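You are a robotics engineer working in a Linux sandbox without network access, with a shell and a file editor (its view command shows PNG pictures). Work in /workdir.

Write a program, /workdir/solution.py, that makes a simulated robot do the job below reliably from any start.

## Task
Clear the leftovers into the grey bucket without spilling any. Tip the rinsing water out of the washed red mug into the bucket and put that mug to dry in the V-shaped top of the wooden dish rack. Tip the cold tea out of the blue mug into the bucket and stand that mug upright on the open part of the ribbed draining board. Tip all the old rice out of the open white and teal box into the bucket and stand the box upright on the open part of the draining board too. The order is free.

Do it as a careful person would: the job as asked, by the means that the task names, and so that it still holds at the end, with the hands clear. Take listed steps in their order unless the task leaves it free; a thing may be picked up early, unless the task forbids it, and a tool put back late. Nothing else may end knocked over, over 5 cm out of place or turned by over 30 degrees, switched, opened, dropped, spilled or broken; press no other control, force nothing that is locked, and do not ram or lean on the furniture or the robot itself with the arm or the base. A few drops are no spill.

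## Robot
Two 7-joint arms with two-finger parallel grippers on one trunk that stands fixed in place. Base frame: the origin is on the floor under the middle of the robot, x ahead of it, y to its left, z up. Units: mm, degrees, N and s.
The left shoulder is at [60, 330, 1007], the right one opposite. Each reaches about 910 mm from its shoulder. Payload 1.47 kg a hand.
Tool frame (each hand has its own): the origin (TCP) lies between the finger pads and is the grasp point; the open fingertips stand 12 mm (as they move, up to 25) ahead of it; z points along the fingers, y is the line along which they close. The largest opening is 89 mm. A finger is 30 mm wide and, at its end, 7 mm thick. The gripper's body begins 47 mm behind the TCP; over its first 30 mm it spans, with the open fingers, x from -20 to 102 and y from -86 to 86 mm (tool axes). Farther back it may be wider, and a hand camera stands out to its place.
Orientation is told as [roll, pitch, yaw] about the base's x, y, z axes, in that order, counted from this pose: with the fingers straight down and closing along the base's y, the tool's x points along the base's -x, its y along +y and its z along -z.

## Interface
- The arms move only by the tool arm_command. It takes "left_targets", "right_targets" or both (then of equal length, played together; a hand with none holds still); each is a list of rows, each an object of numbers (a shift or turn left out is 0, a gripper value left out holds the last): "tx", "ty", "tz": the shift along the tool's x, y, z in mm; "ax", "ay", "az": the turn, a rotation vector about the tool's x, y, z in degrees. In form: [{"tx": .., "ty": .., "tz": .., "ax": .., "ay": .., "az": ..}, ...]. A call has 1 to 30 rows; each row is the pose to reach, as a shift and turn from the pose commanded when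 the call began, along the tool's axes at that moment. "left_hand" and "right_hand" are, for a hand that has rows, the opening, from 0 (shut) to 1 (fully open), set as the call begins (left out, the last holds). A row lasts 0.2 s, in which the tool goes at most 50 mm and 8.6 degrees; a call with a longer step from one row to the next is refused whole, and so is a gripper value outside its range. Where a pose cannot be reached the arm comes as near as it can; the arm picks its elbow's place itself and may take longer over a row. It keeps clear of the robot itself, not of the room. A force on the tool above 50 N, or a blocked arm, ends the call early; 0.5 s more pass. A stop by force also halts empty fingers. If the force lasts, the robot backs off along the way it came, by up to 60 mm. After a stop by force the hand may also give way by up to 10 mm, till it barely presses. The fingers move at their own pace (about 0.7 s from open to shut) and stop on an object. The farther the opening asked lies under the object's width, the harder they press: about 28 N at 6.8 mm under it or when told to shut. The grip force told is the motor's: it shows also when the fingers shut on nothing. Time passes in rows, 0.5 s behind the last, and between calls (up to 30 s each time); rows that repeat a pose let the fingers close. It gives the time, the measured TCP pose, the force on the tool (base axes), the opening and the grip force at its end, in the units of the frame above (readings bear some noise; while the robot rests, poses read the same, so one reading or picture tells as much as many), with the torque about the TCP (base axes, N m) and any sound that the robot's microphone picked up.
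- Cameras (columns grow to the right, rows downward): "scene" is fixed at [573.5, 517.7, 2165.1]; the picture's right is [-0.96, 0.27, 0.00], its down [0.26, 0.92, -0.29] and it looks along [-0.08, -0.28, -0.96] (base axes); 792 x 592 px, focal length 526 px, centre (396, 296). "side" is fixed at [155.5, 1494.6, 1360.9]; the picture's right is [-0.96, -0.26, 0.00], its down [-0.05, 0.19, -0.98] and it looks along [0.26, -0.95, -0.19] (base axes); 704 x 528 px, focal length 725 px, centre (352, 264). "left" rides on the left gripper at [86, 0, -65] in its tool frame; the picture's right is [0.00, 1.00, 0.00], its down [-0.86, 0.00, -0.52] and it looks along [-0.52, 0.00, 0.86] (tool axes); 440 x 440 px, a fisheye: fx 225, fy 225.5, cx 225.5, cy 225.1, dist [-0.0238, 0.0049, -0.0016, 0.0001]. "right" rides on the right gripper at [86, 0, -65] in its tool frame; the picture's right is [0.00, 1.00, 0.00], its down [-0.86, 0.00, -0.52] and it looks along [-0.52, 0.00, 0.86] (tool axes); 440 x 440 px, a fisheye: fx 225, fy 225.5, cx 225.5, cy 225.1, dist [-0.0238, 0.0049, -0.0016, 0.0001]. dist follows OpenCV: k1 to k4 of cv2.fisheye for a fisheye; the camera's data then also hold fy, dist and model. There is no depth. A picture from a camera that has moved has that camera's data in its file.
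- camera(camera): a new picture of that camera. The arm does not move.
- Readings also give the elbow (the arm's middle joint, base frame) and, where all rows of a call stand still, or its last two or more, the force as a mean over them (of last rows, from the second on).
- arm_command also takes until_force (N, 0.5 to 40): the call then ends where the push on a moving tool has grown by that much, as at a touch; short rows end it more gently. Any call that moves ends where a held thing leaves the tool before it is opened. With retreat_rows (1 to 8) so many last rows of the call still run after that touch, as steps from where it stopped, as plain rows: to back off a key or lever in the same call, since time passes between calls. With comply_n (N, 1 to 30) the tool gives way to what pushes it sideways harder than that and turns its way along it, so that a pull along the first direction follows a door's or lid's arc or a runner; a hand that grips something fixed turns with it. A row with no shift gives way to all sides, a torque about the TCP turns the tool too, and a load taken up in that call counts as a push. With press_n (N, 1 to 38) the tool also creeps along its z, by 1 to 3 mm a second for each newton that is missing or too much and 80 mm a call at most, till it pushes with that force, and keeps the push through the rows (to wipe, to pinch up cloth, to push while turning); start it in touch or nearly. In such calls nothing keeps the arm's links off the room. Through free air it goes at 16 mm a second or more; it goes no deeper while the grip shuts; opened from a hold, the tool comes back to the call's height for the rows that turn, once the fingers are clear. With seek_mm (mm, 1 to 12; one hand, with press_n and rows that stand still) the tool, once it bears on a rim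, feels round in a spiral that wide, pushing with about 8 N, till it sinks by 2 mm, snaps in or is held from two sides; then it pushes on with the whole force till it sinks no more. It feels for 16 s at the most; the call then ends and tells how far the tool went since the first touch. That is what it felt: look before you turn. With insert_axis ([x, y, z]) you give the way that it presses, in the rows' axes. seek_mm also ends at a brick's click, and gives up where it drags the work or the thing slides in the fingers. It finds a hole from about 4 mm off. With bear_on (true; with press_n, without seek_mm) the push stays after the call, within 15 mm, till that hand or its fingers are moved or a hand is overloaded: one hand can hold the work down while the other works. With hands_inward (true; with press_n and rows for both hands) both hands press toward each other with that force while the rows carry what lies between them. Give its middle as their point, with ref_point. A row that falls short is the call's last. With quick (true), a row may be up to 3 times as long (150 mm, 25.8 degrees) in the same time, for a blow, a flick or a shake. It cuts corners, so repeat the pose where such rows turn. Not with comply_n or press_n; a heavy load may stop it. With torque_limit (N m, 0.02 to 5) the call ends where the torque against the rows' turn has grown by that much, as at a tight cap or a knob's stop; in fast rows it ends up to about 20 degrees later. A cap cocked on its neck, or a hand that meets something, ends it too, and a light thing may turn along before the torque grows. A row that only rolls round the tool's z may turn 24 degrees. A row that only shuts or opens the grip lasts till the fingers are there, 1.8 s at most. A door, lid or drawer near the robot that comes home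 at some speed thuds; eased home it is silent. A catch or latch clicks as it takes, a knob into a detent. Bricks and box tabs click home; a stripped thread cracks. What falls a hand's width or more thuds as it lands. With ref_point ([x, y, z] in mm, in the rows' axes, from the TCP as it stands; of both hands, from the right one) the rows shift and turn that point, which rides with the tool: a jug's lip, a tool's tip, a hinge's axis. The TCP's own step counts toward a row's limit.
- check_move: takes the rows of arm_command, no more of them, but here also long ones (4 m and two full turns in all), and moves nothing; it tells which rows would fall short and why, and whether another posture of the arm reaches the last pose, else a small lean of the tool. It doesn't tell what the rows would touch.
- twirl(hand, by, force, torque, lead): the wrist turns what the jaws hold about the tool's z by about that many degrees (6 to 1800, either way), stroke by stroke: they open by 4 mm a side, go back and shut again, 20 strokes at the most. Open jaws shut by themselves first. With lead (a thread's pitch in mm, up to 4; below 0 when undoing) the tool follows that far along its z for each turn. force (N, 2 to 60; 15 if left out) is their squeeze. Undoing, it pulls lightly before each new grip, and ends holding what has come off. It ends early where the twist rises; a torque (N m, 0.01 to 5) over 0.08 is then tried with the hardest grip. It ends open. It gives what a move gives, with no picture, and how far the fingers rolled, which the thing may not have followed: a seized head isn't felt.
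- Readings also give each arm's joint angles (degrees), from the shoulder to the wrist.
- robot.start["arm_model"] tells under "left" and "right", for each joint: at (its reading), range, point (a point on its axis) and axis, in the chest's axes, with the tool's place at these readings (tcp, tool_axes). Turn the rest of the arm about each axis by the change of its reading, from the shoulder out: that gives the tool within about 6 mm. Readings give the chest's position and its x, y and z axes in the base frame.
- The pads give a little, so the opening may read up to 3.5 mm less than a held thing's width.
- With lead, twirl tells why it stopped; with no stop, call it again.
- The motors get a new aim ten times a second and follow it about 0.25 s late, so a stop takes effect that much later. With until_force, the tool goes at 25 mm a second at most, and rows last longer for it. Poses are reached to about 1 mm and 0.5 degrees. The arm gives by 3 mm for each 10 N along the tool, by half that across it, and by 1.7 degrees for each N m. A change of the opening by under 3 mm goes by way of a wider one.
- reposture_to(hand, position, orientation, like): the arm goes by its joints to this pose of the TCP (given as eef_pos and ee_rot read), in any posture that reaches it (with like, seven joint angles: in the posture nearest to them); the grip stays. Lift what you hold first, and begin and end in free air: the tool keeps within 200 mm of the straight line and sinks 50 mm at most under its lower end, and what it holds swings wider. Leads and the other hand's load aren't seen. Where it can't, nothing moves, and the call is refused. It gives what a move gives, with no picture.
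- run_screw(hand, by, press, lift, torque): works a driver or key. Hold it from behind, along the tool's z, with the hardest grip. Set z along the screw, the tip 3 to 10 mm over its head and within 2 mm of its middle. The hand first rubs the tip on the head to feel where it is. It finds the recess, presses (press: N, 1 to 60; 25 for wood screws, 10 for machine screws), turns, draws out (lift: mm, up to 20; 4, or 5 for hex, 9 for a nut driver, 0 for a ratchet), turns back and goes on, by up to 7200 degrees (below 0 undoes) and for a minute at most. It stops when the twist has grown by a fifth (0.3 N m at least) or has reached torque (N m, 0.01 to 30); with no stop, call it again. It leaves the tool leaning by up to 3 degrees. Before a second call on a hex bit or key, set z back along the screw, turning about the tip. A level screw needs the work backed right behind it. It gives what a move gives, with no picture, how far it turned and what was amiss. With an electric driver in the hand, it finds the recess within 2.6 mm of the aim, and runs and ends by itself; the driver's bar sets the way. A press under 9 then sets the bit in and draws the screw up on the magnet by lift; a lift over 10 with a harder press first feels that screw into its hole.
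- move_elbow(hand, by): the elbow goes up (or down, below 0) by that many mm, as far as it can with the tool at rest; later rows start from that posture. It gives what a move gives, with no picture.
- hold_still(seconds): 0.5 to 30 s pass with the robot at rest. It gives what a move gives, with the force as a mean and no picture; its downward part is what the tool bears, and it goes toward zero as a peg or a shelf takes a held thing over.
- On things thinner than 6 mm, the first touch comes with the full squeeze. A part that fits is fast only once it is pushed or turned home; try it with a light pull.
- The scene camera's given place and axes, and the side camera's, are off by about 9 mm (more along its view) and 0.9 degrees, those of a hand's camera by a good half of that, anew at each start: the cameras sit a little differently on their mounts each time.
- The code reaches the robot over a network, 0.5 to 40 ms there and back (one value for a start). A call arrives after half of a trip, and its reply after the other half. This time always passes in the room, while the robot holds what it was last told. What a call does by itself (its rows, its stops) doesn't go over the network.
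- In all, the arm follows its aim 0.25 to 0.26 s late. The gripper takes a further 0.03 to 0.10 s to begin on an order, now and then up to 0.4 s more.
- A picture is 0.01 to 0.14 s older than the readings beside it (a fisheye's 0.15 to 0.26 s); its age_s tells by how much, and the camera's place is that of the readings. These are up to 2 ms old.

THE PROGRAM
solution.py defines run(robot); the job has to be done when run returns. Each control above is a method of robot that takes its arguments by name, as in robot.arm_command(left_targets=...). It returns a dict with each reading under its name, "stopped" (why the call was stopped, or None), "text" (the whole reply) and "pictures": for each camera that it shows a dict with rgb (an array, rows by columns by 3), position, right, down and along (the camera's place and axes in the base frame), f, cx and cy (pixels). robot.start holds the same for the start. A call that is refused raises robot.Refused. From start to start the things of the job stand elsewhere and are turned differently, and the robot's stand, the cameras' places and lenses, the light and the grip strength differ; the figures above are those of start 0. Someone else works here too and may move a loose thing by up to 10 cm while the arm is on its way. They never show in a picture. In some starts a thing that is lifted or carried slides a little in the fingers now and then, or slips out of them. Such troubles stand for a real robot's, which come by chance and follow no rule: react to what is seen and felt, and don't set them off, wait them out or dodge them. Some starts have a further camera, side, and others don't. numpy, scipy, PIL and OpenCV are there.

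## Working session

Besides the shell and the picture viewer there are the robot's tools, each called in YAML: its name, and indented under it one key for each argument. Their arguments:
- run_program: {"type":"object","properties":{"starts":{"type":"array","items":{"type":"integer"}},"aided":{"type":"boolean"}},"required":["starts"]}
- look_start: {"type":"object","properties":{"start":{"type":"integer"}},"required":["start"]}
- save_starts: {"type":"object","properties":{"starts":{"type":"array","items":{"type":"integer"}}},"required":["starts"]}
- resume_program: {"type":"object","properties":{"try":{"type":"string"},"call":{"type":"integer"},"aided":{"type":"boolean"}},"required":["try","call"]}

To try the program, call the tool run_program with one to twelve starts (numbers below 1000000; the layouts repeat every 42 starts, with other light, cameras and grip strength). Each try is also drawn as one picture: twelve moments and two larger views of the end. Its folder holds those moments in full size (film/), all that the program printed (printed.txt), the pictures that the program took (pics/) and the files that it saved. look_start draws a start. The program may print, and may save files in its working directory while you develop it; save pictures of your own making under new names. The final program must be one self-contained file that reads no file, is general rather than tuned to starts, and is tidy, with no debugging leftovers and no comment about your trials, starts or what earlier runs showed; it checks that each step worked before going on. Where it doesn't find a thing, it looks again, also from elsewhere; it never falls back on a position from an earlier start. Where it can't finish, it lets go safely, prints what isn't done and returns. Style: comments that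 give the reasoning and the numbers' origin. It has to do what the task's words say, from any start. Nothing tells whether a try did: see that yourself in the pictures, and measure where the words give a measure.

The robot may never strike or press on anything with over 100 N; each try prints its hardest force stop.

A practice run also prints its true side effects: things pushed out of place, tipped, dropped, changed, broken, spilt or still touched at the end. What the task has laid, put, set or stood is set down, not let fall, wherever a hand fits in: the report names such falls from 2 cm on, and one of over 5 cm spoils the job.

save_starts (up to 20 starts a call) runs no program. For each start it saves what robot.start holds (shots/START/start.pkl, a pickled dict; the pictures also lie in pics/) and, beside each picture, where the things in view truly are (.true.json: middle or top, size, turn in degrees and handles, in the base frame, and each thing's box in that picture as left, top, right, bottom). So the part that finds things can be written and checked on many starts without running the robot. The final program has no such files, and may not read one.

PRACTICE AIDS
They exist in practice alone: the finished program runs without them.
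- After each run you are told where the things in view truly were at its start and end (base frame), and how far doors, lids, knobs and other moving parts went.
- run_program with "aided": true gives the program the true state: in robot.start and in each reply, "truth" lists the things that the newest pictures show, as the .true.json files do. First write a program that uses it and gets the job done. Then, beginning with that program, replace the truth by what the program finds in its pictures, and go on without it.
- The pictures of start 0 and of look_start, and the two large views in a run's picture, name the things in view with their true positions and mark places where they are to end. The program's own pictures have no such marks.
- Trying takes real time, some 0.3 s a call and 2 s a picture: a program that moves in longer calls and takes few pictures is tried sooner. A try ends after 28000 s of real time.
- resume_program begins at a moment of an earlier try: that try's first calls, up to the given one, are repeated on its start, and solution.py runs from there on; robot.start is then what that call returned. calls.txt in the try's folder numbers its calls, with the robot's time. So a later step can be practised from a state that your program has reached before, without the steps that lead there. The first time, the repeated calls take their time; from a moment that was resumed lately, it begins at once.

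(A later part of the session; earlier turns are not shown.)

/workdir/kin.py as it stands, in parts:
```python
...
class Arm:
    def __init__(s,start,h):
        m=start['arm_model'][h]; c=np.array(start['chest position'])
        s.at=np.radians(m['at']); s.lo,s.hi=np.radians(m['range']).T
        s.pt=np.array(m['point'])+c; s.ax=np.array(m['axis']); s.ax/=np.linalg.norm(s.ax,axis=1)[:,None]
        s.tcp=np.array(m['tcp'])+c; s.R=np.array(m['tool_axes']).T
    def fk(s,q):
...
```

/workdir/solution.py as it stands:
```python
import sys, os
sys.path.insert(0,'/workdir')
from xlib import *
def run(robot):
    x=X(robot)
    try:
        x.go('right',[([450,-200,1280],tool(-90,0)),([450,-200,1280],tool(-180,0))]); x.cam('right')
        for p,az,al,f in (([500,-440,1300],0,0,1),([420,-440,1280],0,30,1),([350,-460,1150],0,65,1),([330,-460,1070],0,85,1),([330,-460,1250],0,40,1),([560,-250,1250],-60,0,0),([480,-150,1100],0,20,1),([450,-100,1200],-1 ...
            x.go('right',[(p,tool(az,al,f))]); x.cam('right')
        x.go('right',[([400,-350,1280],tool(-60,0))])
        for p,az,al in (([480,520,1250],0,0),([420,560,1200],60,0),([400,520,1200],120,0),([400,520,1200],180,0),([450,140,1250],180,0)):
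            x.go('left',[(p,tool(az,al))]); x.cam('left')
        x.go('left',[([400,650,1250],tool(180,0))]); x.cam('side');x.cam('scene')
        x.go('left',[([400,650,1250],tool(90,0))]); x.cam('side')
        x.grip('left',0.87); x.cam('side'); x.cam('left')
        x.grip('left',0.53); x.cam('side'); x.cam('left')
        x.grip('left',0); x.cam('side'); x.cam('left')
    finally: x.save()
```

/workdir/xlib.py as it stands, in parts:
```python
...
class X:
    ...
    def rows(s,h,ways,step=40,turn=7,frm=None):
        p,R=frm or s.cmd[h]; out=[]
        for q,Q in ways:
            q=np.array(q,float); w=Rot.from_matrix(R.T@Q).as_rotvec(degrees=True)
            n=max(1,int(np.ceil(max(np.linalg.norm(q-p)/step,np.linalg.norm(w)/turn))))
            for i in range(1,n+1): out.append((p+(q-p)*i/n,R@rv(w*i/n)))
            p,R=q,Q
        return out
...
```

View /workdir/v/m1.png

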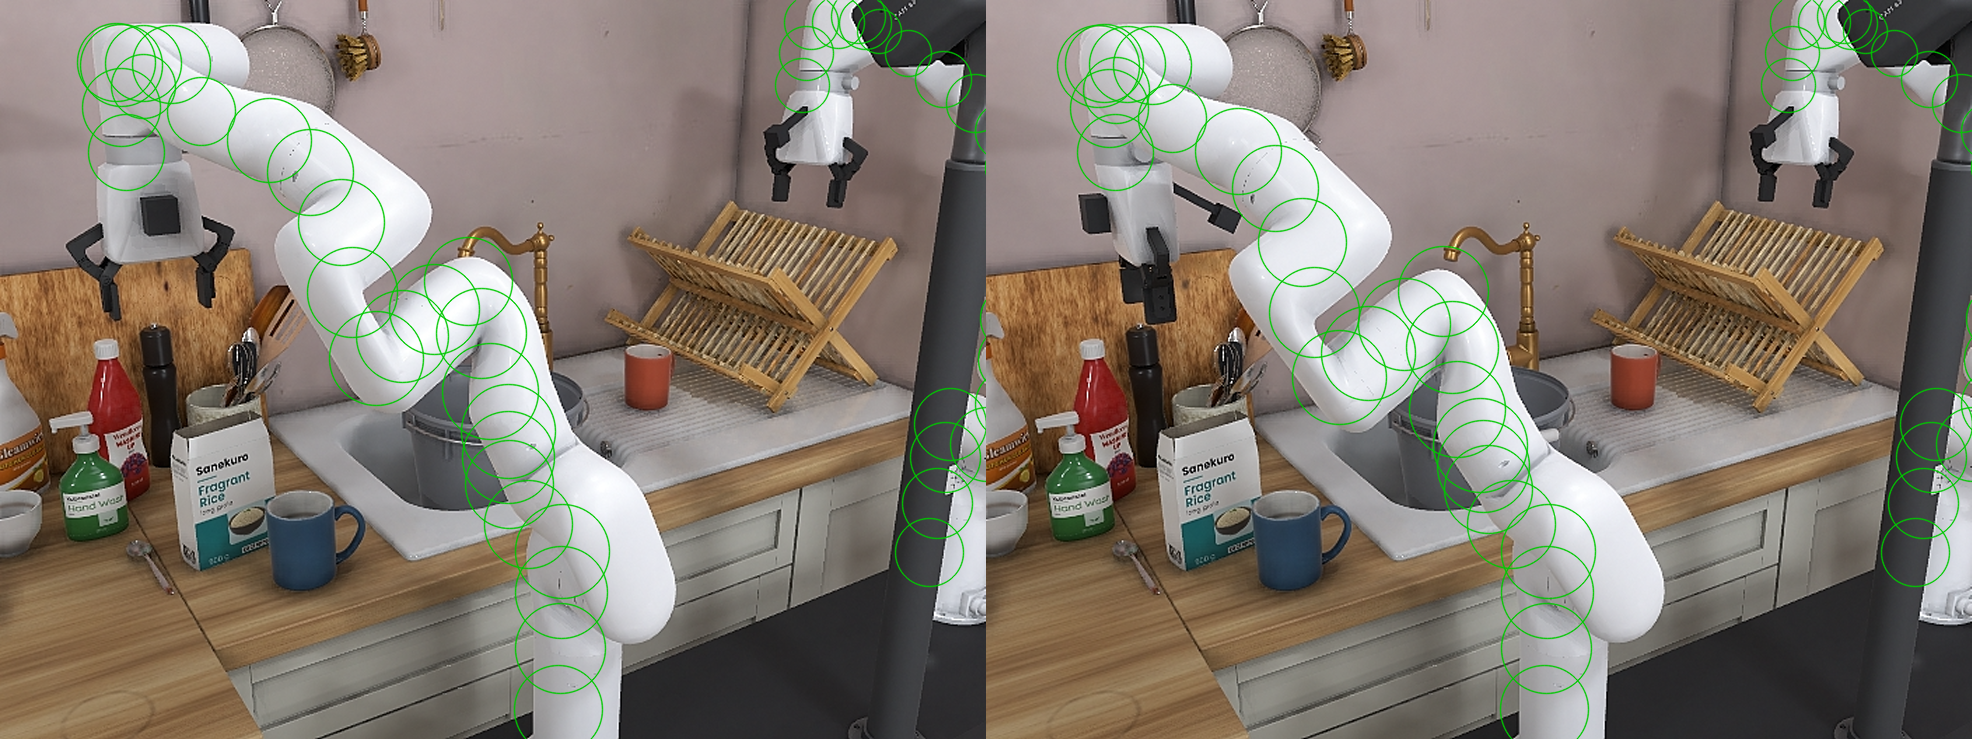

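View /workdir/v/m2.png

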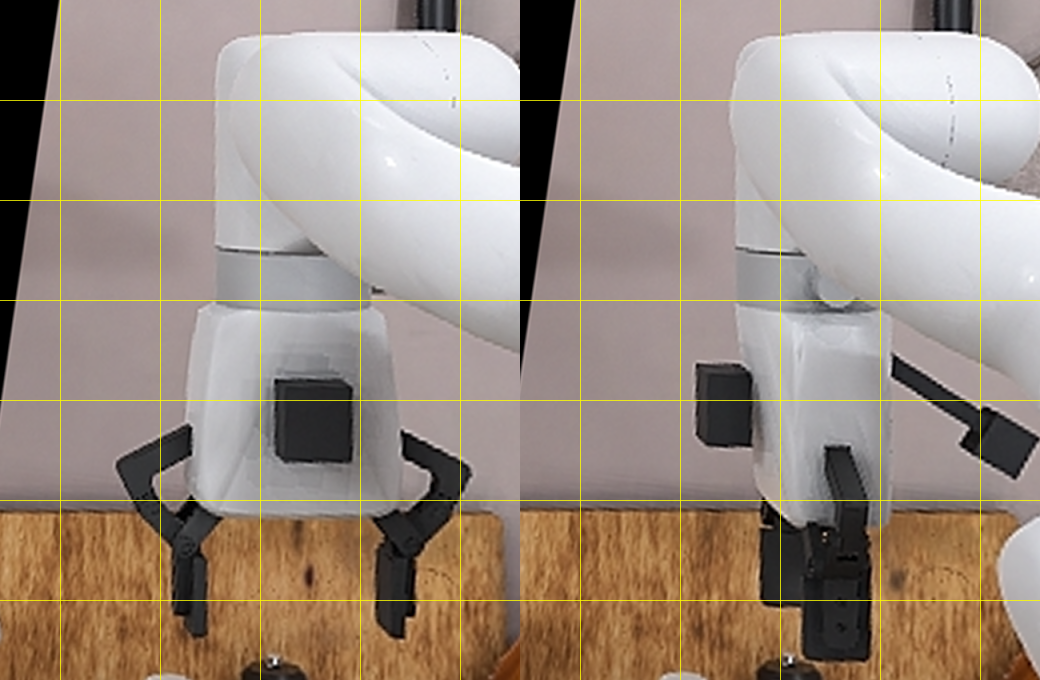

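```bash
cd /workdir; mkdir -p src
cat > src/a_head.py <<'E'
import copy
from dataclasses import dataclass

import cv2
import numpy as np
from scipy.optimize import least_squares
from scipy.spatial.transform import Rotation

# Sizes of the things and of the kitchen (mm), measured in calibrated pictures.
COUNTER_Z = 904.0
MUG_RADIUS, MUG_HEIGHT = 39.0, 95.0
HANDLE_REACH, HANDLE_HEIGHT = 77.0, 55.0
BOX_LENGTH, BOX_WIDTH, BOX_HEIGHT = 115.0, 48.0, 170.0
BUCKET_RADIUS, BUCKET_RIM_Z = 133.0, 1002.0
RACK_LENGTH, RACK_V_Z = 412.0, 1056.0
NEAR_SLOPE, FAR_SLOPE = 35.0, 45.0
BOARD_MIDDLE, BOARD_HALF = np.array([243.0, -575.0]), np.array([125.0, 100.0])


def sind(a):
    return np.sin(np.radians(a))


def cosd(a):
    return np.cos(np.radians(a))


def wrap(a):
    return (a + 180.0) % 360.0 - 180.0


def level(angle):
    """Level unit vectors with these headings."""
    angle = np.asarray(angle, float)
    return np.stack([cosd(angle), sind(angle), np.zeros_like(angle)], -1)


def turn(axis, angle):
    """Rotation matrices about one unit axis, for any array of angles in degrees."""
    k = np.cross(np.eye(3), axis)
    angle = np.asarray(angle, float)[..., None, None]
    return np.eye(3) + sind(angle) * k + (1 - cosd(angle)) * (k @ k)


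X, Y, Z = np.eye(3)


def tool_axes(pose):
    """A pose is [x, y, z, heading, lean, roll]. The fingers lean from straight down toward
    the heading; at roll 0 they close level, with the camera on top. So whatever is held
    stays upright while only the place and the heading change."""
    return turn(Z, pose[..., 3]) @ turn(Y, -pose[..., 4]) @ turn(X, 180.0) @ turn(Z, pose[..., 5])


def rotate(axes, points):
    return (axes @ points[..., None])[..., 0]


def ring(radius, z, count):
    return radius * level(np.arange(count) * 360.0 / count) + z * Z


def mesh(*values):
    """Every combination of the values, one to a row."""
    return np.stack(np.meshgrid(*values, indexing="ij"), -1).reshape(-1, len(values)).astype(float)


@dataclass
class Place:
    """Where something stands: the middle of its foot and its heading."""
    x: float
    y: float
    yaw: float = 0.0
    z: float = COUNTER_Z

    @property
    def point(self):
        return np.array([self.x, self.y, self.z])

    def outward(self, points):
        return np.asarray(points, float) @ turn(Z, self.yaw).T + self.point

    def inward(self, points):
        return (points - self.point) @ turn(Z, self.yaw)

E
cat > src/b_plan.py <<'E'

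# --------------------------------------------------------------------------------------
# The arm and the room as shapes
# --------------------------------------------------------------------------------------

# Balls that cover the links in the outline of the side pictures: link, place from the
# shoulder with all joints at zero, radius.
LINK_BALLS = np.array([
    (0, 0, 0, -180, 55), (0, 0, 0, -90, 55), (0, 0, 0, 0, 52), (1, 0, 70, 0, 50),
    (1, 0, 65, 70, 50), (1, 0, 15, 140, 50), (2, 0, 0, 210, 48), (2, 50, -62, 285, 50),
    (2, 52, 0, 293, 48), (3, 50, 62, 295, 48), (3, -20, 55, 360, 46), (3, -25, 0, 375, 48),
    (3, -25, 0, 440, 44), (4, -25, 0, 500, 42), (4, -25, 45, 565, 38), (4, -25, 60, 636, 42),
    (5, -25, 0, 636, 40), (5, -25, -45, 636, 38), (5, -101, 0, 640, 44), (5, -101, 0, 700, 44)],
    float)
# The same for the open hand in the tool frame: body, box on its back, camera and stalk,
# knuckles, and last the fingers.
HAND_BALLS = np.array(
    [(0, 0, -145, 44), (0, 18, -110, 40), (0, -18, -110, 40), (0, 28, -72, 28),
     (0, -28, -72, 28), (-42, 0, -97, 26), (86, 0, -65, 18), (58, 0, -90, 12)]
    + [(x, side * y, z, r) for x, y, z, r in
       ((0, 75, -68, 13), (0, 64, -48, 15), (0, 52, -25, 15), (8, 51, 2, 10), (-8, 51, 2, 10))
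       for side in (1, -1)], float)
FINGER_BALLS = 6

MUG_POINTS = np.vstack([ring(MUG_RADIUS, z, 8) for z in (0, MUG_HEIGHT / 2, MUG_HEIGHT)]
                       + [[(62, 0, 82), (HANDLE_REACH, 0, HANDLE_HEIGHT), (62, 0, 28)]])
BOX_POINTS = mesh([-0.5, 0, 0.5], [-0.5, 0.5], np.linspace(0, 1, 5)) * (BOX_LENGTH, BOX_WIDTH, BOX_HEIGHT)


@dataclass
class Thing:
    name: str
    hand: str
    is_mug: bool
    to_rack: bool = False
    place: Place = None
    emptied: bool = False
    done: bool = False

    @property
    def height(self):
        return MUG_HEIGHT if self.is_mug else BOX_HEIGHT

    @property
    def width(self):
        return 2 * MUG_RADIUS if self.is_mug else BOX_WIDTH

    @property
    def points(self):
        return MUG_POINTS if self.is_mug else BOX_POINTS


def block_distance(p, low, high):
    out = np.maximum(np.asarray(low, float) - p, p - np.asarray(high, float))
    return np.linalg.norm(np.maximum(out, 0), axis=-1) + np.minimum(out.max(-1), 0)


def corner_distance(a, b):
    return np.hypot(np.maximum(a, 0), np.maximum(b, 0)) + np.minimum(np.maximum(a, b), 0)


def post_distance(p, x, y, radius, top):
    return corner_distance(np.hypot(p[..., 0] - x, p[..., 1] - y) - radius, p[..., 2] - top)


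def rod_distance(p, a, b):
    a, along = np.asarray(a, float), np.subtract(b, a)
    share = np.clip((p - a) @ along / (along @ along), 0, 1)
    return np.linalg.norm(p - a - share[..., None] * along, axis=-1)


class Room:
    """What has been found so far, and how far any point is from it."""

    def __init__(self, things):
        self.things = things
        self.sink = self.bucket = self.rack = None

    def counter_distance(self, points):
        """The worktop is L-shaped; the sink's rim stands 9 mm above it."""
        p = self.sink.inward(points)
        return corner_distance(np.minimum(-55 - p[..., 0], 255 - p[..., 1]), p[..., 2] - 9)

    def rack_distance(self, points):
        """Seen along its V the rack is five boards: two wings, two legs and the cup shelf."""
        p = self.rack.inward(points)
        boards = (((0, 138), (132, 235)), ((0, 138), (-138, 277)), ((0, 135), (128, 5)),
                  ((0, 135), (-130, 5)), ((95, 35), (183, 73)))
        across = np.min([rod_distance(p[..., 1:], a, b) for a, b in boards], 0) - 12
        return corner_distance(across, np.abs(p[..., 0]) - RACK_LENGTH / 2)

    def thing_distance(self, thing, points):
        p = thing.place.inward(points)
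        if not thing.is_mug:
            return block_distance(p, (-BOX_LENGTH / 2, -BOX_WIDTH / 2, 0),
                                  (BOX_LENGTH / 2, BOX_WIDTH / 2, BOX_HEIGHT))
        return np.minimum(post_distance(p, 0, 0, MUG_RADIUS, MUG_HEIGHT),
                          block_distance(p, (0, -7, 20), (HANDLE_REACH, 7, 88)))

    def distance(self, points, skip=()):
        """To all but the worktop and what is named in skip."""
        p = self.sink.inward(points)
        found = [
            548 - p[..., 0], p[..., 1] + 1045,                          # the two walls
            block_distance(p, (440, -330, 400), (560, 900, 1000)),      # utensils on the wall
            post_distance(p, 425, -485, 24, 305),                       # tap: column,
            rod_distance(p, (428, -480, 70), (429, -395, 115)) - 32,    # lever
            rod_distance(p, (420, -480, 270), (402, -365, 262)) - 36,   # and spout
            post_distance(p, 440, 80, 78, 260),                         # crock of utensils
            block_distance(p, (345, 150, 0), (560, 900, 270)),          # bottles at the back
            block_distance(p, (245, 270, 0), (560, 900, 172)),          # soap and dishes
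            post_distance(points, -140, 0, 45, 1500),                   # the robot's own mast
            block_distance(points, (-170, -110, 1430), (20, 110, 1600)),  # and head
            post_distance(points, self.bucket.x, self.bucket.y, BUCKET_RADIUS + 14, BUCKET_RIM_Z)]
        if "rack" not in skip:
            found.append(self.rack_distance(points))
        found += [self.thing_distance(thing, points) for thing in self.things
                  if thing.place is not None and thing.name not in skip]
        return np.min(found, 0)


class Arm:
    """Kinematics from robot.start["arm_model"], for many postures (in degrees) at once."""

    def __init__(self, start, hand):
        model = start["arm_model"][hand]
        chest, axes = np.array(start["chest position"]), np.array(start["chest axes"])
        self.low, self.high = np.array(model["range"], float).T
        self.pivots = np.array(model["point"]) @ axes + chest
        self.axes = np.array(model["axis"]) @ axes
        self.axes /= np.linalg.norm(self.axes, axis=1, keepdims=True)
        self.tcp = np.array(model["tcp"]) @ axes + chest
        self.tool = (np.array(model["tool_axes"]) @ axes).T
        # Keep the model as it is with all joints at zero, where the balls are given.
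        tcp, tool, pivots, axes, _ = self.forward(-np.array([model["at"]]))
        self.tcp, self.tool, self.pivots, self.axes = tcp[0], tool[0], pivots[0], axes[0]
        self.shoulder = self.pivots[0]

    def forward(self, q):
        frame, shift = np.tile(np.eye(3), (len(q), 1, 1)), np.zeros((len(q), 3))
        pivots, axes, frames = [], [], []
        for pivot, axis, angle in zip(self.pivots, self.axes, q.T):
            pivots.append(frame @ pivot + shift)
            axes.append(frame @ axis)
            frame = frame @ turn(axis, angle)
            shift = pivots[-1] - frame @ pivot
            frames.append((frame, shift))
        return (frame @ self.tcp + shift, frame @ self.tool,
                np.stack(pivots, 1), np.stack(axes, 1), frames)

    def solve(self, q, pose, rounds):
        """Least joint motion toward the poses, which is how the arm itself follows rows.
        Gives the postures, the miss in mm and how far each is from being singular."""
        goal = tool_axes(pose)
        for count in range(rounds + 1):
            tcp, tool, pivots, axes, _ = self.forward(q)
            twist = Rotation.from_matrix(goal @ tool.transpose(0, 2, 1)).as_rotvec()
            # A radian counts as much as 300 mm, the length of a link.
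            error = np.hstack([(pose[:, :3] - tcp) / 300, twist])
            size = np.linalg.norm(error, axis=1, keepdims=True)
            jacobian = np.concatenate([np.cross(axes, tcp[:, None] - pivots) / 300, axes], 2)
            gram = jacobian.transpose(0, 2, 1) @ jacobian
            if count == rounds:
                return q, size[:, 0] * 300, np.sqrt(np.abs(np.linalg.eigvalsh(gram)[:, 0]))
            error = error / np.maximum(size / 0.5, 1)
            step = jacobian @ np.linalg.solve(gram + 4e-4 * np.eye(6), error[..., None])
            q = np.clip(q + np.degrees(step[..., 0]), self.low, self.high)

    def balls(self, q):
        """Centres and radii of the balls of the links and of the hand, and the tool's pose."""
        tcp, tool, _, _, frames = self.forward(q)
        links = np.stack([frames[int(b[0])][0] @ (self.shoulder + b[1:4]) + frames[int(b[0])][1]
                          for b in LINK_BALLS], 1)
        hand = HAND_BALLS[:, :3] @ tool.transpose(0, 2, 1) + tcp[:, None]
        return np.concatenate([links, hand], 1), np.r_[LINK_BALLS[:, 4], HAND_BALLS[:, 3]], tcp, tool


# --------------------------------------------------------------------------------------
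# Planning: many candidate motions are played through at once, and the roomiest is taken
# --------------------------------------------------------------------------------------

STANDOFF = 95.0       # the last look is taken this far back along the fingers
LEAST_GAP = 8.0       # mm that every ball keeps from the room; 40 and more count as ample
BEAM = 500            # candidates kept from one step of a plan to the next


class Plans:
    """Candidate motions. Each has its waypoints, the first and the latest posture, its
    worst margin so far (0 to 1), a cost, and a hold: lean and roll of the hand, how far the
    TCP is short of the thing's axis, its height over the thing's foot, and the thing's
    heading counted from the hand's."""

    def __init__(self, q, pose, hold):
        self.first, self.q, self.path, self.hold = q, q, pose[:, None], hold
        self.margin, self.cost = np.ones(len(q)), np.zeros(len(q))
        self.label = np.arange(len(q))

    def __len__(self):
        return len(self.q)

    def __getitem__(self, index):
        part = copy.copy(self)
        part.__dict__ = {key: value[index] for key, value in self.__dict__.items()}
        return part

    @property
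    def pose(self):
        return self.path[:, -1].copy()

    @property
    def merit(self):
        return self.margin - self.cost

    def best(self, count=1, each=None):
        """The best candidates; with each, at most so many of one label, to stay varied."""
        order = np.argsort(-self.merit, kind="stable")
        if each and len(order):
            labels = self.label[order]
            rank = np.tril(labels[:, None] == labels).sum(1)
            order = order[rank <= each]
        return self[order[:count]]

    def branch(self, options):
        """Every candidate with every option; the options come back column by column."""
        return (self[np.repeat(np.arange(len(self)), len(options))],
                np.tile(options, (len(self), 1)).T)


def holding_pose(foot, heading, hold):
    """Pose of the hand when the held thing stands upright on foot."""
    point = foot - level(heading) * hold[:, 2:3] + Z * hold[:, 3:4]
    return np.column_stack([point, heading, hold[:, 0], hold[:, 1]])


def in_hand(points, hold):
    """A held thing's points in the tool frame."""
    pose = holding_pose(np.zeros(3), np.zeros(len(hold)), hold)
    return (points @ turn(Z, hold[:, 4]).transpose(0, 2, 1) - pose[:, None, :3]) @ tool_axes(pose)


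def backed_off(pose, distance):
    pose = pose.copy()
    pose[..., :3] -= distance * tool_axes(pose)[..., 2]
    return pose


def raised(pose, distance):
    pose = pose.copy()
    pose[..., 2] += distance
    return pose


def leg_turn(start, end):
    """An upper bound of the angle through which the tool turns on a leg."""
    heading, lean, roll = np.moveaxis(end[..., 3:] - start[..., 3:], -1, 0)
    return np.hypot(np.abs(heading) + np.abs(roll), lean)


class Planner:
    """Plans for one arm, while the other one stands still."""

    def __init__(self, arm, room, other_balls):
        self.arm, self.room, self.other = arm, room, other_balls

    def gaps(self, q, load=None, skip=(), low=False):
        """Least distance of arm, hand and load (points in the tool frame) from the room and
        the robot. With low, the load and the fingers may touch what they are set on."""
        centres, radii, tcp, tool = self.arm.balls(q)
        free = len(radii) - (FINGER_BALLS if low else 0)
        if load is not None:
            centres = np.concatenate([centres, load @ tool.transpose(0, 2, 1) + tcp[:, None]], 1)
            radii = np.r_[radii, np.full(load.shape[1], 3.0)]
        if not low:
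            free = len(radii)
        gap = (self.room.distance(centres[:, 4:], skip) - radii[4:]).min(1)
        gap = np.minimum(gap, (self.room.counter_distance(centres[:, 4:free]) - radii[4:free]).min(1))
        if "rack" in skip:
            gap = np.minimum(gap, (self.room.rack_distance(centres[:, 4:free]) - radii[4:free]).min(1)
                             + LEAST_GAP)

        def between(a, ra, b, rb):
            square = ((a * a).sum(-1)[..., None] + (b * b).sum(-1)[..., None, :]
                      - 2 * a @ np.swapaxes(b, -1, -2))
            return (np.sqrt(np.abs(square)) - ra[:, None] - rb).min((1, 2))
        # The robot keeps clear of itself by leaving the path, so it gets a wider berth.
        own = between(centres[:, 14:], radii[14:], centres[:, :7], radii[:7])
        folded = between(centres[:, 21:], radii[21:], centres[:, 7:14], radii[7:14])
        other = between(centres[:, 4:], radii[4:], *self.other)
        return np.minimum(gap, np.minimum(np.minimum(own, folded), other - 20) - 15)

    def rate(self, plans, pose, rounds, load=None, skip=(), low=False):
        """Moves every candidate to its pose and tells which of them are still sound."""
        q, miss, freedom = self.arm.solve(plans.q, pose, rounds)
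        limit = np.minimum(q - self.arm.low, self.arm.high - q).min(1)
        gap = self.gaps(q, load, skip, low)
        # Near a joint's stop or a singular posture the arm swings its elbow unforeseeably.
        margin = np.min([(gap - LEAST_GAP) / 32, (limit - 4) / 20, (freedom - 0.07) / 0.12], 0)
        plans.q, plans.margin = q, np.minimum(plans.margin, margin)
        return (margin > 0) & (miss < 3)

    def advance(self, plans, to, thing=None, skip=(), low=False):
        """Adds a straight leg to the candidates and drops those that cannot go it."""
        if not len(plans):
            return plans
        plans = plans[:]
        load = None if thing is None else in_hand(thing.points, plans.hold)
        skip = (*skip, thing.name) if thing else skip
        plans.path = np.concatenate([plans.path, to[:, None]], 1)
        start = plans.path[:, -2]
        steps = np.ceil(np.maximum(np.linalg.norm(to[:, :3] - start[:, :3], axis=1) / 35,
                                   leg_turn(start, to) / 14)).clip(1)
        alive = np.ones(len(plans), bool)
        for step in range(1, int(steps.max()) + 1):
            on = np.flatnonzero(alive & (steps >= step))
            if not len(on):
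                break
            part = plans[on]
            pose = start[on] + (to[on] - start[on]) * (step / steps[on, None])
            alive[on] = self.rate(part, pose, 2, None if load is None else load[on], skip, low)
            plans.cost[on] += np.abs(part.q - plans.q[on]).max(1) / 2500
            plans.q[on], plans.margin[on] = part.q, part.margin
        return plans[alive]

    def postures(self, pose, hold, skip=()):
        """Candidates that begin at these poses, with the elbow up and to either side."""
        seeds = mesh([-55, -25, 0, 25, 55], [-120, 0, 120])
        index = np.repeat(np.arange(len(pose)), len(seeds))
        swivel, wrist = np.tile(seeds, (len(pose), 1)).T
        pose = pose[index]
        reach = pose[:, :3] - 250 * tool_axes(pose)[..., 2] - self.arm.shoulder
        bearing = np.degrees(np.arctan2(reach[:, 1], reach[:, 0]))
        ones, sense = np.ones(len(pose)), self.arm.axes[0, 2]
        q = np.column_stack([sense * (bearing + swivel), 5 * ones, -sense * swivel, 95 * ones,
                             0 * ones, 75 - pose[:, 4], wrist])
        q, miss, _ = self.arm.solve(q, pose, 14)
        plans = Plans(q, pose, hold[index])
        plans.label = index
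        plans = plans[miss < 3]
        # Seeds that have led to one posture count once.
        _, unique = np.unique(np.column_stack([plans.label, np.round(plans.q[:, [0, 4, 6]] / 20)]),
                              axis=0, return_index=True)
        plans = plans[unique]
        if len(plans):
            plans = plans[self.rate(plans, plans.pose, 1, skip=skip)]
            plans.first = plans.q
        return plans

    def pick(self, thing, feet, headings, holds, costs):
        """From the standoff along the fingers to the thing, and straight up with it."""
        grasp = holding_pose(feet, headings, holds)
        plans = self.postures(backed_off(grasp, STANDOFF), holds, (thing.name,))
        plans.cost = costs[plans.label]
        plans = self.advance(plans, grasp[plans.label], skip=(thing.name,))
        return plans.best(4 * BEAM, each=4)

    def carry_height(self, thing):
        """The foot of a carried thing passes over the bucket's rim and the mugs."""
        return BUCKET_RIM_Z + 40 - COUNTER_Z

    def pour(self, thing, plans):
        """Upright to the bucket, then a roll of the hand while it comes nearly level. The
        hand stays above the mouth and the lip is on its far side, so nothing runs over it."""
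        if not len(plans):
            return plans
        plans = self.advance(plans, raised(plans.pose, self.carry_height(thing)), thing, low=True)
        plans = plans.best(BEAM, each=2)
        bucket = self.room.bucket.point
        outward = np.degrees(np.arctan2(*(bucket - self.arm.shoulder)[1::-1]))
        plans, (veer,) = plans.branch(mesh([-50, -25, 0, 25, 50]))
        heading = plans.pose[:, 3] + wrap(outward + veer - plans.pose[:, 3])
        foot = bucket + Z * self.carry_height(thing) - level(heading) * 15
        plans = self.advance(plans, holding_pose(foot, heading, plans.hold), thing).best(BEAM, each=3)
        plans, (side, lean) = plans.branch(mesh([-1, 1], [72, 84]))
        tilt = 118.0 if thing.is_mug else 148.0
        grip = plans.hold[:, 0]
        lean = np.maximum(lean, tilt + 1 - grip)
        roll = np.degrees(np.arccos(np.clip(
            (cosd(tilt) - cosd(grip) * cosd(lean)) / (sind(grip) * sind(lean)), -1, 1)))
        start = plans.pose
        end = start.copy()
        end[:, 4], end[:, 5] = lean, start[:, 5] + side * roll
        plans.ends = np.stack([start, end], 1)
        for share in (1 / 3, 2 / 3, 1):
            if not len(plans):
                break
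            pose = plans.ends[:, 0] + share * (plans.ends[:, 1] - plans.ends[:, 0])
            plans = self.advance(plans, self.over_bucket(thing, pose, plans.hold), thing)
        return plans.best(BEAM // 2, each=2)

    def over_bucket(self, thing, pose, hold):
        """Shifts poses so that the mouth is over the bucket's middle, a little to the side
        that the stream leaves, and nothing is nearer than 35 mm to the height of the rim."""
        axes = tool_axes(pose).transpose(0, 2, 1)
        foot, mouth = np.moveaxis(in_hand(np.array([0 * Z, thing.height * Z]), hold) @ axes, 1, 0)
        lowest = np.minimum((in_hand(thing.points, hold) @ axes)[..., 2].min(1),
                            ((HAND_BALLS[:, :3] @ axes)[..., 2] - HAND_BALLS[:, 3]).min(1))
        pose = pose.copy()
        pose[:, :3] = self.room.bucket.point - mouth - 30 * (mouth - foot) / thing.height
        pose[:, 2] = BUCKET_RIM_Z + 35 - lowest
        return pose

    def right(self, thing, plans):
        """Back upright the way it was tipped."""
        for back in (2, 4, 6):
            if len(plans):
                plans = self.advance(plans, plans.path[:, -back], thing)
        return plans

    def stand(self, thing, plans, feet, headings, costs):
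        """Over the foot, down, and back along the fingers."""
        plans = plans[:]
        plans.cost = plans.cost + costs
        down = holding_pose(feet, headings, plans.hold)
        plans.down = down
        above = down.copy()
        above[:, 2] = plans.pose[:, 2]
        plans = self.advance(plans, above, thing)
        plans = self.advance(plans, plans.down, thing, low=True)
        return self.advance(plans, backed_off(plans.pose, STANDOFF), skip=(thing.name,))

    def board_spots(self, thing, last):
        """Feet and headings with the whole thing on the open part of the draining board,
        and their costs: the first thing goes to the back, to leave the front free."""
        spots = mesh(np.arange(-75, 76, 25), np.arange(-50, 51, 25), [0], np.arange(-180, 180, 15))
        spots[:, :2] += BOARD_MIDDLE
        outline = thing.points[thing.points[:, 2] == 0]
        corners = spots[:, None, :3] + outline @ turn(Z, spots[:, 3]).transpose(0, 2, 1)
        inside = (BOARD_HALF - np.abs(corners[..., :2] - BOARD_MIDDLE)).min((1, 2))
        feet, yaws = self.room.sink.outward(spots[:, :3]), spots[:, 3] + self.room.sink.yaw
        body = feet[:, None] + thing.points @ turn(Z, yaws).transpose(0, 2, 1)
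        gap = self.room.distance(body, (thing.name,)).min(1)
        back = (spots[:, 0] - BOARD_MIDDLE[0]) / 75
        costs = (np.maximum(25 - inside, 0) / 60 + np.maximum(45 - gap, 0) / 60
                 + (0 if last else 0.35 * (1 - back)))
        keep = (inside > 8) & (gap > 15)
        return feet[keep], yaws[keep], costs[keep]

    def to_board(self, thing, plans, last):
        feet, yaws, costs = self.board_spots(thing, last)
        if not len(plans) or not len(feet):
            return plans[:0]
        plans, (spot,) = plans.best(40, each=1).branch(mesh(np.arange(len(feet))))
        spot = spot.astype(int)
        heading = plans.pose[:, 3] + wrap(yaws[spot] - plans.hold[:, 4] - plans.pose[:, 3])
        reach = feet[spot] - self.arm.shoulder
        veer = np.abs(wrap(heading - np.degrees(np.arctan2(reach[:, 1], reach[:, 0]))))
        # Hands that point away from the shoulder reach best; try a spread of those.
        rank = costs[spot] + veer / 150 - plans.merit + 0.3 * np.random.default_rng(0).random(len(spot))
        keep = np.argsort(rank)[:BEAM]
        return self.stand(thing, plans[keep], feet[spot[keep]], heading[keep], costs[spot[keep]])

    def to_rack(self, thing, plans):
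        """The mug is laid along the V, handle up and mouth toward the robot. Its axis then
        lies a mug's radius from both slopes."""
        if not len(plans):
            return plans
        rack, half = self.room.rack, (180 - NEAR_SLOPE - FAR_SLOPE) / 2
        rise, skew = MUG_RADIUS / sind(half), (FAR_SLOPE - NEAR_SLOPE) / 2
        plans, (along, front) = plans.best(60, each=2).branch(mesh([-105, -75, -45, -15], [0, 90]))
        lean, roll, short, height, _ = plans.hold.T
        now = plans.pose
        seat = np.column_stack([along - (height - MUG_HEIGHT / 2), np.full(len(plans), rise * sind(skew)),
                                RACK_V_Z - COUNTER_Z + rise * cosd(skew) + short])
        plans.down = np.column_stack([
            rack.outward(seat), now[:, 3] + wrap(rack.yaw - now[:, 3]), 90 - lean,
            now[:, 5] + wrap(roll + 180 - now[:, 5])])
        plans.cost = plans.cost + np.maximum(-75 - along, 0) / 300
        plans.front = front
        # Up over the bucket first, as the near wing is higher than the bucket.
        up = now.copy()
        up[:, :2] += (plans.down[:, :2] - now[:, :2]) * 0.3 - level(rack.yaw)[:2] * front[:, None]
        up[:, 2] = plans.down[:, 2] + 125
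        up[:, 4] = (now[:, 4] + plans.down[:, 4]) / 2
        plans = self.advance(plans, up, thing)
        plans = self.advance(plans, raised(plans.down, 125), thing)
        plans = self.advance(plans, plans.down, thing, ("rack",), low=True)
        return self.advance(plans, backed_off(plans.pose, STANDOFF), None, ("rack", thing.name), low=True)

    def put_away(self, thing, plans):
        if thing.to_rack:
            return self.to_rack(thing, plans)
        last = all(other.done or other.to_rack or other is thing for other in self.room.things)
        return self.to_board(thing, self.right(thing, plans), last)

    def pouring_holds(self, thing):
        """Holds that leave the mouth free, and their costs. The gripper's body begins 47 mm
        behind the TCP, which limits how deep a mug can be taken at each lean."""
        if not thing.is_mug:
            lean, roll, twist = mesh([66, 78], [0, 180], [0, 180]).T
            return (np.column_stack([lean, roll, np.full_like(lean, 30), BOX_HEIGHT - 30 - (lean - 66), twist]),
                    (78 - lean) / 100 + roll / 600)
        twists = [150, 165, 180, 195, 210]
        if not thing.to_rack:
            twists += [135, 225, -45, -30, -15, 0, 15, 30, 45]
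        lean, roll, twist = mesh([48], [0, 180], twists).T
        return (np.column_stack([lean, roll, np.full_like(lean, 4), np.full_like(lean, MUG_HEIGHT - 21), twist]),
                np.abs(wrap(2 * twist)) / 600 + roll / 900)

    def whole_job(self, thing, feet, headings, holds, costs):
        plans = self.pick(thing, feet, headings, holds, costs)
        return self.put_away(thing, self.pour(thing, plans))

    def direct(self, thing):
        holds, costs = self.pouring_holds(thing)
        feet = np.tile(thing.place.point, (len(holds), 1))
        return self.whole_job(thing, feet, wrap(thing.place.yaw - holds[:, 4]), holds, costs)
E
cat > build.py <<'E'
import sys,glob
parts=[open(f).read() for f in sorted(glob.glob('/workdir/src/[a-d]_*.py'))]
src=''.join(parts)
open('/workdir/core.py','w').write(src)
if len(sys.argv)>1:
    open('/workdir/solution.py','w').write(src+('' if sys.argv[1]=='final' else open(sys.argv[1]).read()))
E
cat > truth.py <<'E'
import pickle,json,glob,numpy as np
from core import *
def things_of(s):
    seen={}
    for f in glob.glob(f'/workdir/shots/{s}/pics/*.true.json'):
        for t in json.load(open(f))['things']: seen[(t['name'],tuple(t.get('centre',t.get('top'))))]=t
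    return list(seen.values())
def parse(T):
    D={}
    for t in T:
        n=t['name']
        if n=='mug':
            c=np.array(t['centre'])-19*level(t['yaw']); D['red mug' if c[1]<100 else 'blue mug']=Place(c[0],c[1],t['yaw'],t['foot_top_z'][0])
        if n=='fragrant rice box': D['rice box']=Place(*t['centre'][:2],t['yaw'])
        if n=='bucket': D['bucket']=Place(*t['centre'][:2])
        if n=='dish rack' and 'top' in t: D['rack']=Place(*t['top'][:2],t['yaw']+90-1.7)
        if n=='draining board': D['sink']=Place(t['top'][0]-243,t['top'][1]+575)
        if n=='tap spout': D['sink']=Place(t['centre'][0]-714+302,t['centre'][1]+10+410)
    return D
def room_of(D):
    things=[Thing('red mug','right',True,True),Thing('rice box','left',False),Thing('blue mug','left',True)]
    room=Room(things); room.sink,room.bucket,room.rack=D['sink'],D['bucket'],D['rack']
    for t in things: t.place=D[t.name]
    return room
def load(s):
    st=pickle.load(open(f'/workdir/shots/{s}/start.pkl','rb')); return st,room_of(parse(things_of(s)))
E
python3 build.py; cat > t1.py <<'E'
import sys,time
from truth import *
np.set_printoptions(precision=0,suppress=True,linewidth=200)
PARK={'left':np.array([[-100,-45,0,115,0,110,0.]]),'right':np.array([[-20,-60,0,125,0,110,0.]])}
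for s in map(int,sys.argv[1:]):
    st,room=load(s); arms={h:Arm(st,h) for h in PARK}
    out=f'{s:2d} K{room.sink.point[:2]}'
    for t in room.things:
        o='left' if t.hand=='right' else 'right'
        c,r,tcp,_=arms[o].balls(PARK[o]); P=Planner(arms[t.hand],room,(c[0],r))
        t0=time.time(); holds,costs=P.pouring_holds(t); feet=np.tile(t.place.point,(len(holds),1))
        a=P.pick(t,feet,wrap(t.place.yaw-holds[:,4]),holds,costs); b=P.pour(t,a); c=P.put_away(t,b) if len(b) else b
        out+=f' | {t.name[:4]} {t.place.yaw:5.0f} {len(a):3d} {len(b):3d} {len(c):3d}'
        if len(c):
            c=c.best(); out+=f' m{c.margin[0]:.2f} c{c.cost[0]:.2f} r{c.hold[0,1]:3.0f}'
        else: out+=' '*17
        out+=f' {time.time()-t0:.1f}s'
        t.done=True; t.place=None
        if len(c) and not t.to_rack:
            d=c.down[0]; f=d[:3]+level(d[3])*c.hold[0,2]; t.place=Place(f[0],f[1],d[3]+c.hold[0,4])
    print(out,flush=True)
E
export OMP_NUM_THREADS=1 OPENBLAS_NUM_THREADS=1; python3 t1.py $(seq 0 15) > o1.txt 2>&1 & python3 t1.py $(seq 16 31) > o2.txt 2>&1; wait; cat o1.txt o2.txt
```

```text
 0 K[352. 460.] | red    111   4   2   0                  0.8s | rice   176  16   5 133 m0.48 c0.50 r  0 3.1s | blue   140  96  48 206 m0.69 c0.35 r  0 4.6s
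 1 K[252. 360.] | red    104  24  12  49 m0.01 c0.14 r  0 1.7s | rice    34   7   2  69 m0.36 c0.52 r  0 1.7s | blue  -164  66  40   0                  2.8s
 2 K[302. 360.] | red     -9   0   0   0                  0.1s | rice   -82   8   2  38 m0.48 c0.52 r  0 1.5s | blue    27  71  36   0                  2.4s
 3 K[252. 360.] | red    -65   0   0   0                  0.1s | rice  -108  16   5 142 m0.39 c0.40 r  0 2.6s | blue   -88  60  30   0                  3.0s
 4 K[252. 460.] | red   -124   0   0   0                  0.1s | rice   -84  16   5 199 m0.51 c0.39 r  0 2.8s | blue    19  94  46   0                  2.5s
 5 K[352. 460.] | red    -34   0   0   0                  0.1s | rice  -133   4   2  85 m0.48 c0.51 r  0 2.0s | blue    99 104  52   0                  3.5s
 6 K[302. 410.] | red    -53   0   0   0                  0.1s | rice    56  16   4 133 m0.51 c0.38 r  0 2.1s | blue    11  98  52   0                  2.8s
 7 K[302. 410.] | red    -64   0   0   0                  0.1s | rice   -53  16   5   4 m0.10 c0.67 r  0 1.3s | blue    45  94  46  63 m0.43 c0.75 r  0 4.0s
 8 K[302. 410.] | red     43   4   2   4 m0.13 c0.27 r  0 0.9s | rice   154   0   0   0                  0.1s | blue  -168 110  56 302 m0.68 c0.19 r  0 4.6s
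 9 K[252. 460.] | red   -102   8   4  20 m0.13 c0.23 r  0 1.0s | rice  -134   7   2 115 m0.25 c0.52 r  0 2.2s | blue   -58 104  52   0                  3.6s
10 K[302. 410.] | red    -76   0   0   0                  0.1s | rice   -78  16   4 138 m0.51 c0.39 r  0 2.5s | blue  -104 100  52   0                  3.9s
11 K[252. 410.] | red    -18   0   0   0                  0.1s | rice    18  16   5  61 m0.23 c0.48 r  0 2.7s | blue  -106  84  42  28 m0.18 c0.81 r  0 2.7s
12 K[302. 410.] | red     27   0   0   0                  0.1s | rice    -4   3   1  46 m0.04 c0.46 r  0 1.6s | blue   -23  88  44   0                  3.4s
13 K[302. 410.] | red     48   0   0   0                  0.1s | rice   112  32  10  97 m0.48 c0.51 r  0 2.7s | blue    13  87  45 236 m0.69 c0.38 r  0 4.7s
14 K[302. 410.] | red    -11   0   0   0                  0.1s | rice   -91  30  11 152 m0.51 c0.39 r  0 3.0s | blue  -107  93  44   0                  3.1s
15 K[252. 460.] | red     43  16   0   0                  0.2s | rice   -57   0   0   0                  0.1s | blue   -36 112  56 305 m0.69 c0.14 r  0 3.9s
16 K[252. 410.] | red    109  20  10  29 m0.13 c0.15 r  0 1.4s | rice   104  32   9 107 m0.51 c0.40 r  0 2.6s | blue    77  87  42   0                  2.6s
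17 K[302. 460.] | red    -89   0   0   0                  0.1s | rice   -82   0   0   0                  0.1s | blue   118 112  56 382 m0.69 c0.13 r  0 5.0s
18 K[252. 460.] | red     67  32   6  20 m0.13 c0.26 r  0 1.3s | rice   -17   4   2  44 m0.38 c0.50 r  0 1.8s | blue    89  88  44  85 m0.69 c0.47 r  0 3.4s
19 K[352. 460.] | red    177  32  16  36 m0.13 c0.14 r  0 1.8s | rice   -50  16   5  94 m0.48 c0.49 r  0 3.0s | blue    54 102  52 173 m0.68 c0.52 r  0 4.6s
20 K[252. 410.] | red     11   0   0   0                  0.1s | rice   -83  16   4 131 m0.22 c0.39 r  0 2.7s | blue   171  97  48   0                  3.6s
21 K[302. 460.] | red   -133  23  11  45 m0.13 c0.12 r  0 1.6s | rice    76   4   2  91 m0.48 c0.51 r  0 1.7s | blue    80  88  44   0                  3.4s
22 K[252. 410.] | red    113  16   8  26 m0.13 c0.20 r  0 1.3s | rice  -160   1   0   0                  0.1s | blue    42  79  39 383 m0.70 c0.20 r  0 4.5s
23 K[252. 460.] | red   -149   0   0   0                  0.1s | rice    56  16   4 170 m0.51 c0.38 r  0 2.8s | blue   -87  95  48   0                  3.0s
24 K[252. 410.] | red   -155  13   8   6 m0.13 c0.22 r  0 1.2s | rice   152  16   5  32 m0.48 c0.50 r  0 2.4s | blue   -54 108  53 141 m0.66 c0.35 r  0 4.3s
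25 K[302. 360.] | red    136  32  16  95 m0.13 c0.13 r  0 1.7s | rice   -96   8   2  36 m0.48 c0.52 r  0 1.2s | blue  -166  75  40   0                  1.9s
26 K[352. 410.] | red    -29   0   0   0                  0.1s | rice    59  16   4  56 m0.48 c0.51 r  0 1.6s | blue   -84 104  52   0                  2.6s
27 K[302. 460.] | red    -82   0   0   0                  0.1s | rice   -45  16   5  40 m0.04 c0.50 r  0 1.9s | blue    -4  97  50 147 m0.68 c0.36 r  0 4.3s
28 K[252. 460.] | red   -161  16   8   2 m0.09 c0.47 r180 1.0s | rice  -180   4   2  84 m0.43 c0.53 r  0 1.4s | blue   -84 104  50   0                  2.6s
29 K[302. 411.] | red    -27   0   0   0                  0.0s | rice    74  16   4 105 m0.51 c0.40 r  0 1.5s | blue     9 109  54   0                  3.5s
30 K[302. 460.] | red    -34   0   0   0                  0.1s | rice    80  16   4 178 m0.51 c0.39 r  0 2.8s | blue   -68  64  32   0                  2.9s
31 K[352. 460.] | red     98   0   0   0                  0.1s | rice   -26  16   5  55 m0.48 c0.49 r  0 2.1s | blue  -149  56  28 261 m0.69 c0.35 r  0 3.9s
```

```bash
cd /workdir; cat > src/d_act.py <<'E'

# --------------------------------------------------------------------------------------
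# Driving an arm
# --------------------------------------------------------------------------------------

FINGERS_DOWN = np.diag([-1.0, 1.0, -1.0])     # the pose from which readings count their angles
FULL_OPENING = 89.0


class Stopped(Exception):
    """A move ended before its last row."""


class Hand:
    """One arm with its gripper and camera. Both hands share the latest readings."""

    def __init__(self, robot, side, readings):
        self.robot, self.side, self.readings = robot, side, readings
        self.arm = Arm(robot.start, side)
        self.mount = np.zeros(6)

    def read(self, name):
        return np.array(self.readings[f"{self.side}_{name}"], float)

    @property
    def q(self):
        return self.read("joint angles")

    @property
    def tcp(self):
        return self.read("eef_pos")

    @property
    def axes(self):
        return Rotation.from_euler("xyz", self.read("ee_rot"), degrees=True).as_matrix() @ FINGERS_DOWN

    def call(self, control, **arguments):
        reply = getattr(self.robot, control)(**arguments)
        self.readings.update(reply)
        return reply["stopped"]

    def rows(self, poses, opening=None, **options):
        """Plays the poses, one to a row. They are counted from the measured pose, so the
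        arm's sag does not add up from call to call."""
        tcp, axes = self.tcp, self.axes
        shifts = (poses[:, :3] - tcp) @ axes
        turns = Rotation.from_matrix(axes.T @ tool_axes(poses)).as_rotvec(degrees=True)
        options[f"{self.side}_targets"] = [dict(zip(("tx", "ty", "tz", "ax", "ay", "az"), row.tolist()))
                                           for row in np.hstack([shifts, turns])]
        if opening is not None:
            options[f"{self.side}_hand"] = float(np.clip(opening / FULL_OPENING, 0, 1))
        return self.call("arm_command", **options)

    def follow(self, path, speed=180.0, rate=32.0):
        """Goes along the waypoints, easing in and out of every leg so that nothing slops.
        speed (mm/s) and rate (degrees/s) are the peaks, 1.5 times the means."""
        for start, end in zip(path[:-1], path[1:]):
            seconds = 1.5 * max(np.linalg.norm(end[:3] - start[:3]) / speed, leg_turn(start, end) / rate)
            parts = int(seconds // 5.4) + 1
            t = np.linspace(0, 1, int(seconds / parts / 0.2) + 3)[1:]
            for part in range(parts):
                share = (part + np.r_[t * t * (3 - 2 * t), 1]) / parts
                why = self.rows(start + share[:30, None] * (end - start))
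                if why:
                    raise Stopped(why)

    def hop(self, goal):
        """Goes to a posture along the straight line in joint space, in stages so short that
        the arm has no other way to take."""
        start = self.q
        stages = int(np.abs((goal - start) * (1, 1, 1, 1, 0.7, 0.7, 0.35)).max() // 35) + 1
        for share in np.arange(1, stages + 1) / stages:
            q = start + share * (goal - start)
            tcp, tool = self.arm.forward(q[None])[:2]
            angles = Rotation.from_matrix(tool[0] @ FINGERS_DOWN).as_euler("xyz", degrees=True)
            why = self.call("reposture_to", hand=self.side, position=tcp[0].tolist(),
                            orientation=angles.tolist(), like=q.tolist())
            if why:
                raise Stopped(why)

    def grip(self, opening, rows=5):
        self.call("arm_command", **{f"{self.side}_targets": [{}] * rows,
                                    f"{self.side}_hand": float(np.clip(opening / FULL_OPENING, 0, 1))})
        return float(self.read("grip_width"))

    def weight(self, seconds=2.0):
        self.call("hold_still", seconds=seconds)
        return -self.read("force")[2]
E
cat > devlog.py <<'E'
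import pickle
class Logged:
    def __init__(s,robot): s._r=robot; s.start=robot.start; s.Refused=robot.Refused; s.log=[('start',None,robot.start)]
    def __getattr__(s,n):
        def f(**k):
            try: o=getattr(s._r,n)(**k)
            except s._r.Refused as e: print('REFUSED',n,e); raise
            s.log.append((n,k,o))
            if o.get('stopped'): print('  [stopped]',len(s.log)-1,n,o['stopped'])
            if 'sound' in o.get('text','').lower() or 'heard' in o.get('text','').lower(): print('  [sound]',len(s.log)-1,[l for l in o['text'].split('\n') if 'sound' in l.lower() or 'heard' in l.lower()])
            return o
        return f
    def save(s): pickle.dump(s.log,open('log.pkl','wb'))
E
cat > exp3.py <<'E'

import sys; sys.path.insert(0,'/workdir')
from devlog import Logged
from truth import parse, room_of
np.set_printoptions(precision=1,suppress=True,linewidth=200)
def run(robot):
    robot=Logged(robot)
    try: go(robot)
    finally: robot.save()
def go(robot):
    D=parse(robot.start['truth']); room=room_of(D); rd=dict(robot.start)
    H={h:Hand(robot,h,rd) for h in ('left','right')}
    def st(h,tag): print(tag,len(robot.log)-1,'t',rd['time_s'],h.tcp,h.q,'F',h.read('force'),'T',rd[h.side+'_torque'],'w',h.read('grip_width'),h.read('grip_force'))
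    PARK={'left':np.array([-35,-35,0,110,0,125,0.]),'right':np.array([10,-45,0,120,0,120,0.])}
    for h in H.values():
        q=h.q.copy(); q[6]=0; h.hop(q); h.hop(PARK[h.side]); st(h,'park')
    for t in room.things:
        h=H[t.hand]; o=H['left' if t.hand=='right' else 'right']
        c,r,_,_=o.arm.balls(o.q[None]); P=Planner(h.arm,room,(c[0],r))
        p=P.direct(t)
        if not len(p): print('no plan',t.name); continue
        p=p.best(); path=p.path[0]; print(t.name,p.hold,p.margin,'\n',path)
        qs=h.q+np.linspace(0,1,20)[:,None]*(p.first[0]-h.q); print('gaps',P.gaps(qs).min())
        h.hop(p.first[0]); st(h,'pre'); print(p.first[0])
        print('w0',h.weight(8)); robot.camera(camera=t.hand)
        h.follow(path[:2],60); st(h,'at'); robot.camera(camera=t.hand)
        h.grip(0); st(h,'shut')
        h.follow(path[1:3],100); st(h,'up'); robot.camera(camera=t.hand)
        print('w1',h.weight(8),rd[h.side+'_torque'])
        h.follow(path[2:4],150); st(h,'over')
        for k in range(3,6):
            for a,b in ((0,.5),(.5,1)):
                seg=np.array([path[k]+a*(path[k+1]-path[k]),path[k]+b*(path[k+1]-path[k])])
                h.follow(seg,100,15)
                up=in_hand(np.array([0*Z,Z]),p.hold)[0]; up=h.axes@(up[1]-up[0])
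                print('tilt %.0f'%np.degrees(np.arccos(up[2])),'w',h.weight(8),rd[h.side+'_torque'],h.read('grip_width'))
                if b==1 or k>3: robot.camera(camera=t.hand)
        robot.camera(camera='side')
        h.follow(path[6:-2]); st(h,'above'); print(p.q[0]); robot.camera(camera=t.hand)
        near=raised(path[-2],20); h.follow(np.array([path[-3],near]),100); st(h,'near')
        why=h.rows(np.array([raised(near,-1.5*i) for i in range(1,22)]),until_force=3.0); st(h,'touch'); print('planned',path[-2],why)
        robot.camera(camera=t.hand); robot.camera(camera='side')
        print('w',h.weight(2))
        now=path[-2].copy(); now[:3]=h.tcp
        if t.to_rack:
            h.follow(np.array([now,raised(now,3)])); now=raised(now,3); h.grip(t.width+6)
        else: h.grip(89)
        st(h,'open'); h.follow(np.array([now,backed_off(now,STANDOFF),raised(backed_off(now,STANDOFF),100)]),80); st(h,'out'); h.grip(89); robot.camera(camera=t.hand)
        t.done=True; t.place=None
        if not t.to_rack:
            d=p.down[0]; f=d[:3]+level(d[3])*p.hold[0,2]; t.place=Place(f[0],f[1],d[3]+p.hold[0,4]); print(t.place)
        qs=h.q+np.linspace(0,1,20)[:,None]*(PARK[h.side]-h.q); print('gaps',P.gaps(qs).min())
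        h.hop(PARK[h.side])
E
python3 build.py exp3.py; python3 - <<'E'
from truth import *
np.set_printoptions(precision=1,suppress=True,linewidth=200)
st,room=load(19)
for h,q in {'left':np.array([-35,-35,0,110,0,125,0.]),'right':np.array([10,-45,0,120,0,120,0.])}.items():
    a=Arm(st,h); c,r,tcp,tool=a.balls(q[None]); print(h,tcp,tool[0][:,2],c[0,8],(room.distance(c[0,4:])-r[4:]).min())
E
```

```text
left [[ 201.6  428.8 1182.8]] [-0.3 -0.2 -0.9] [ -42.7  257.9 1276.9] 138.66648994405656
right [[ 208.  -304.2 1156.9]] [-0.3 -0.  -1. ] [-107.9 -359.7 1251.1] 114.93846263340492
```

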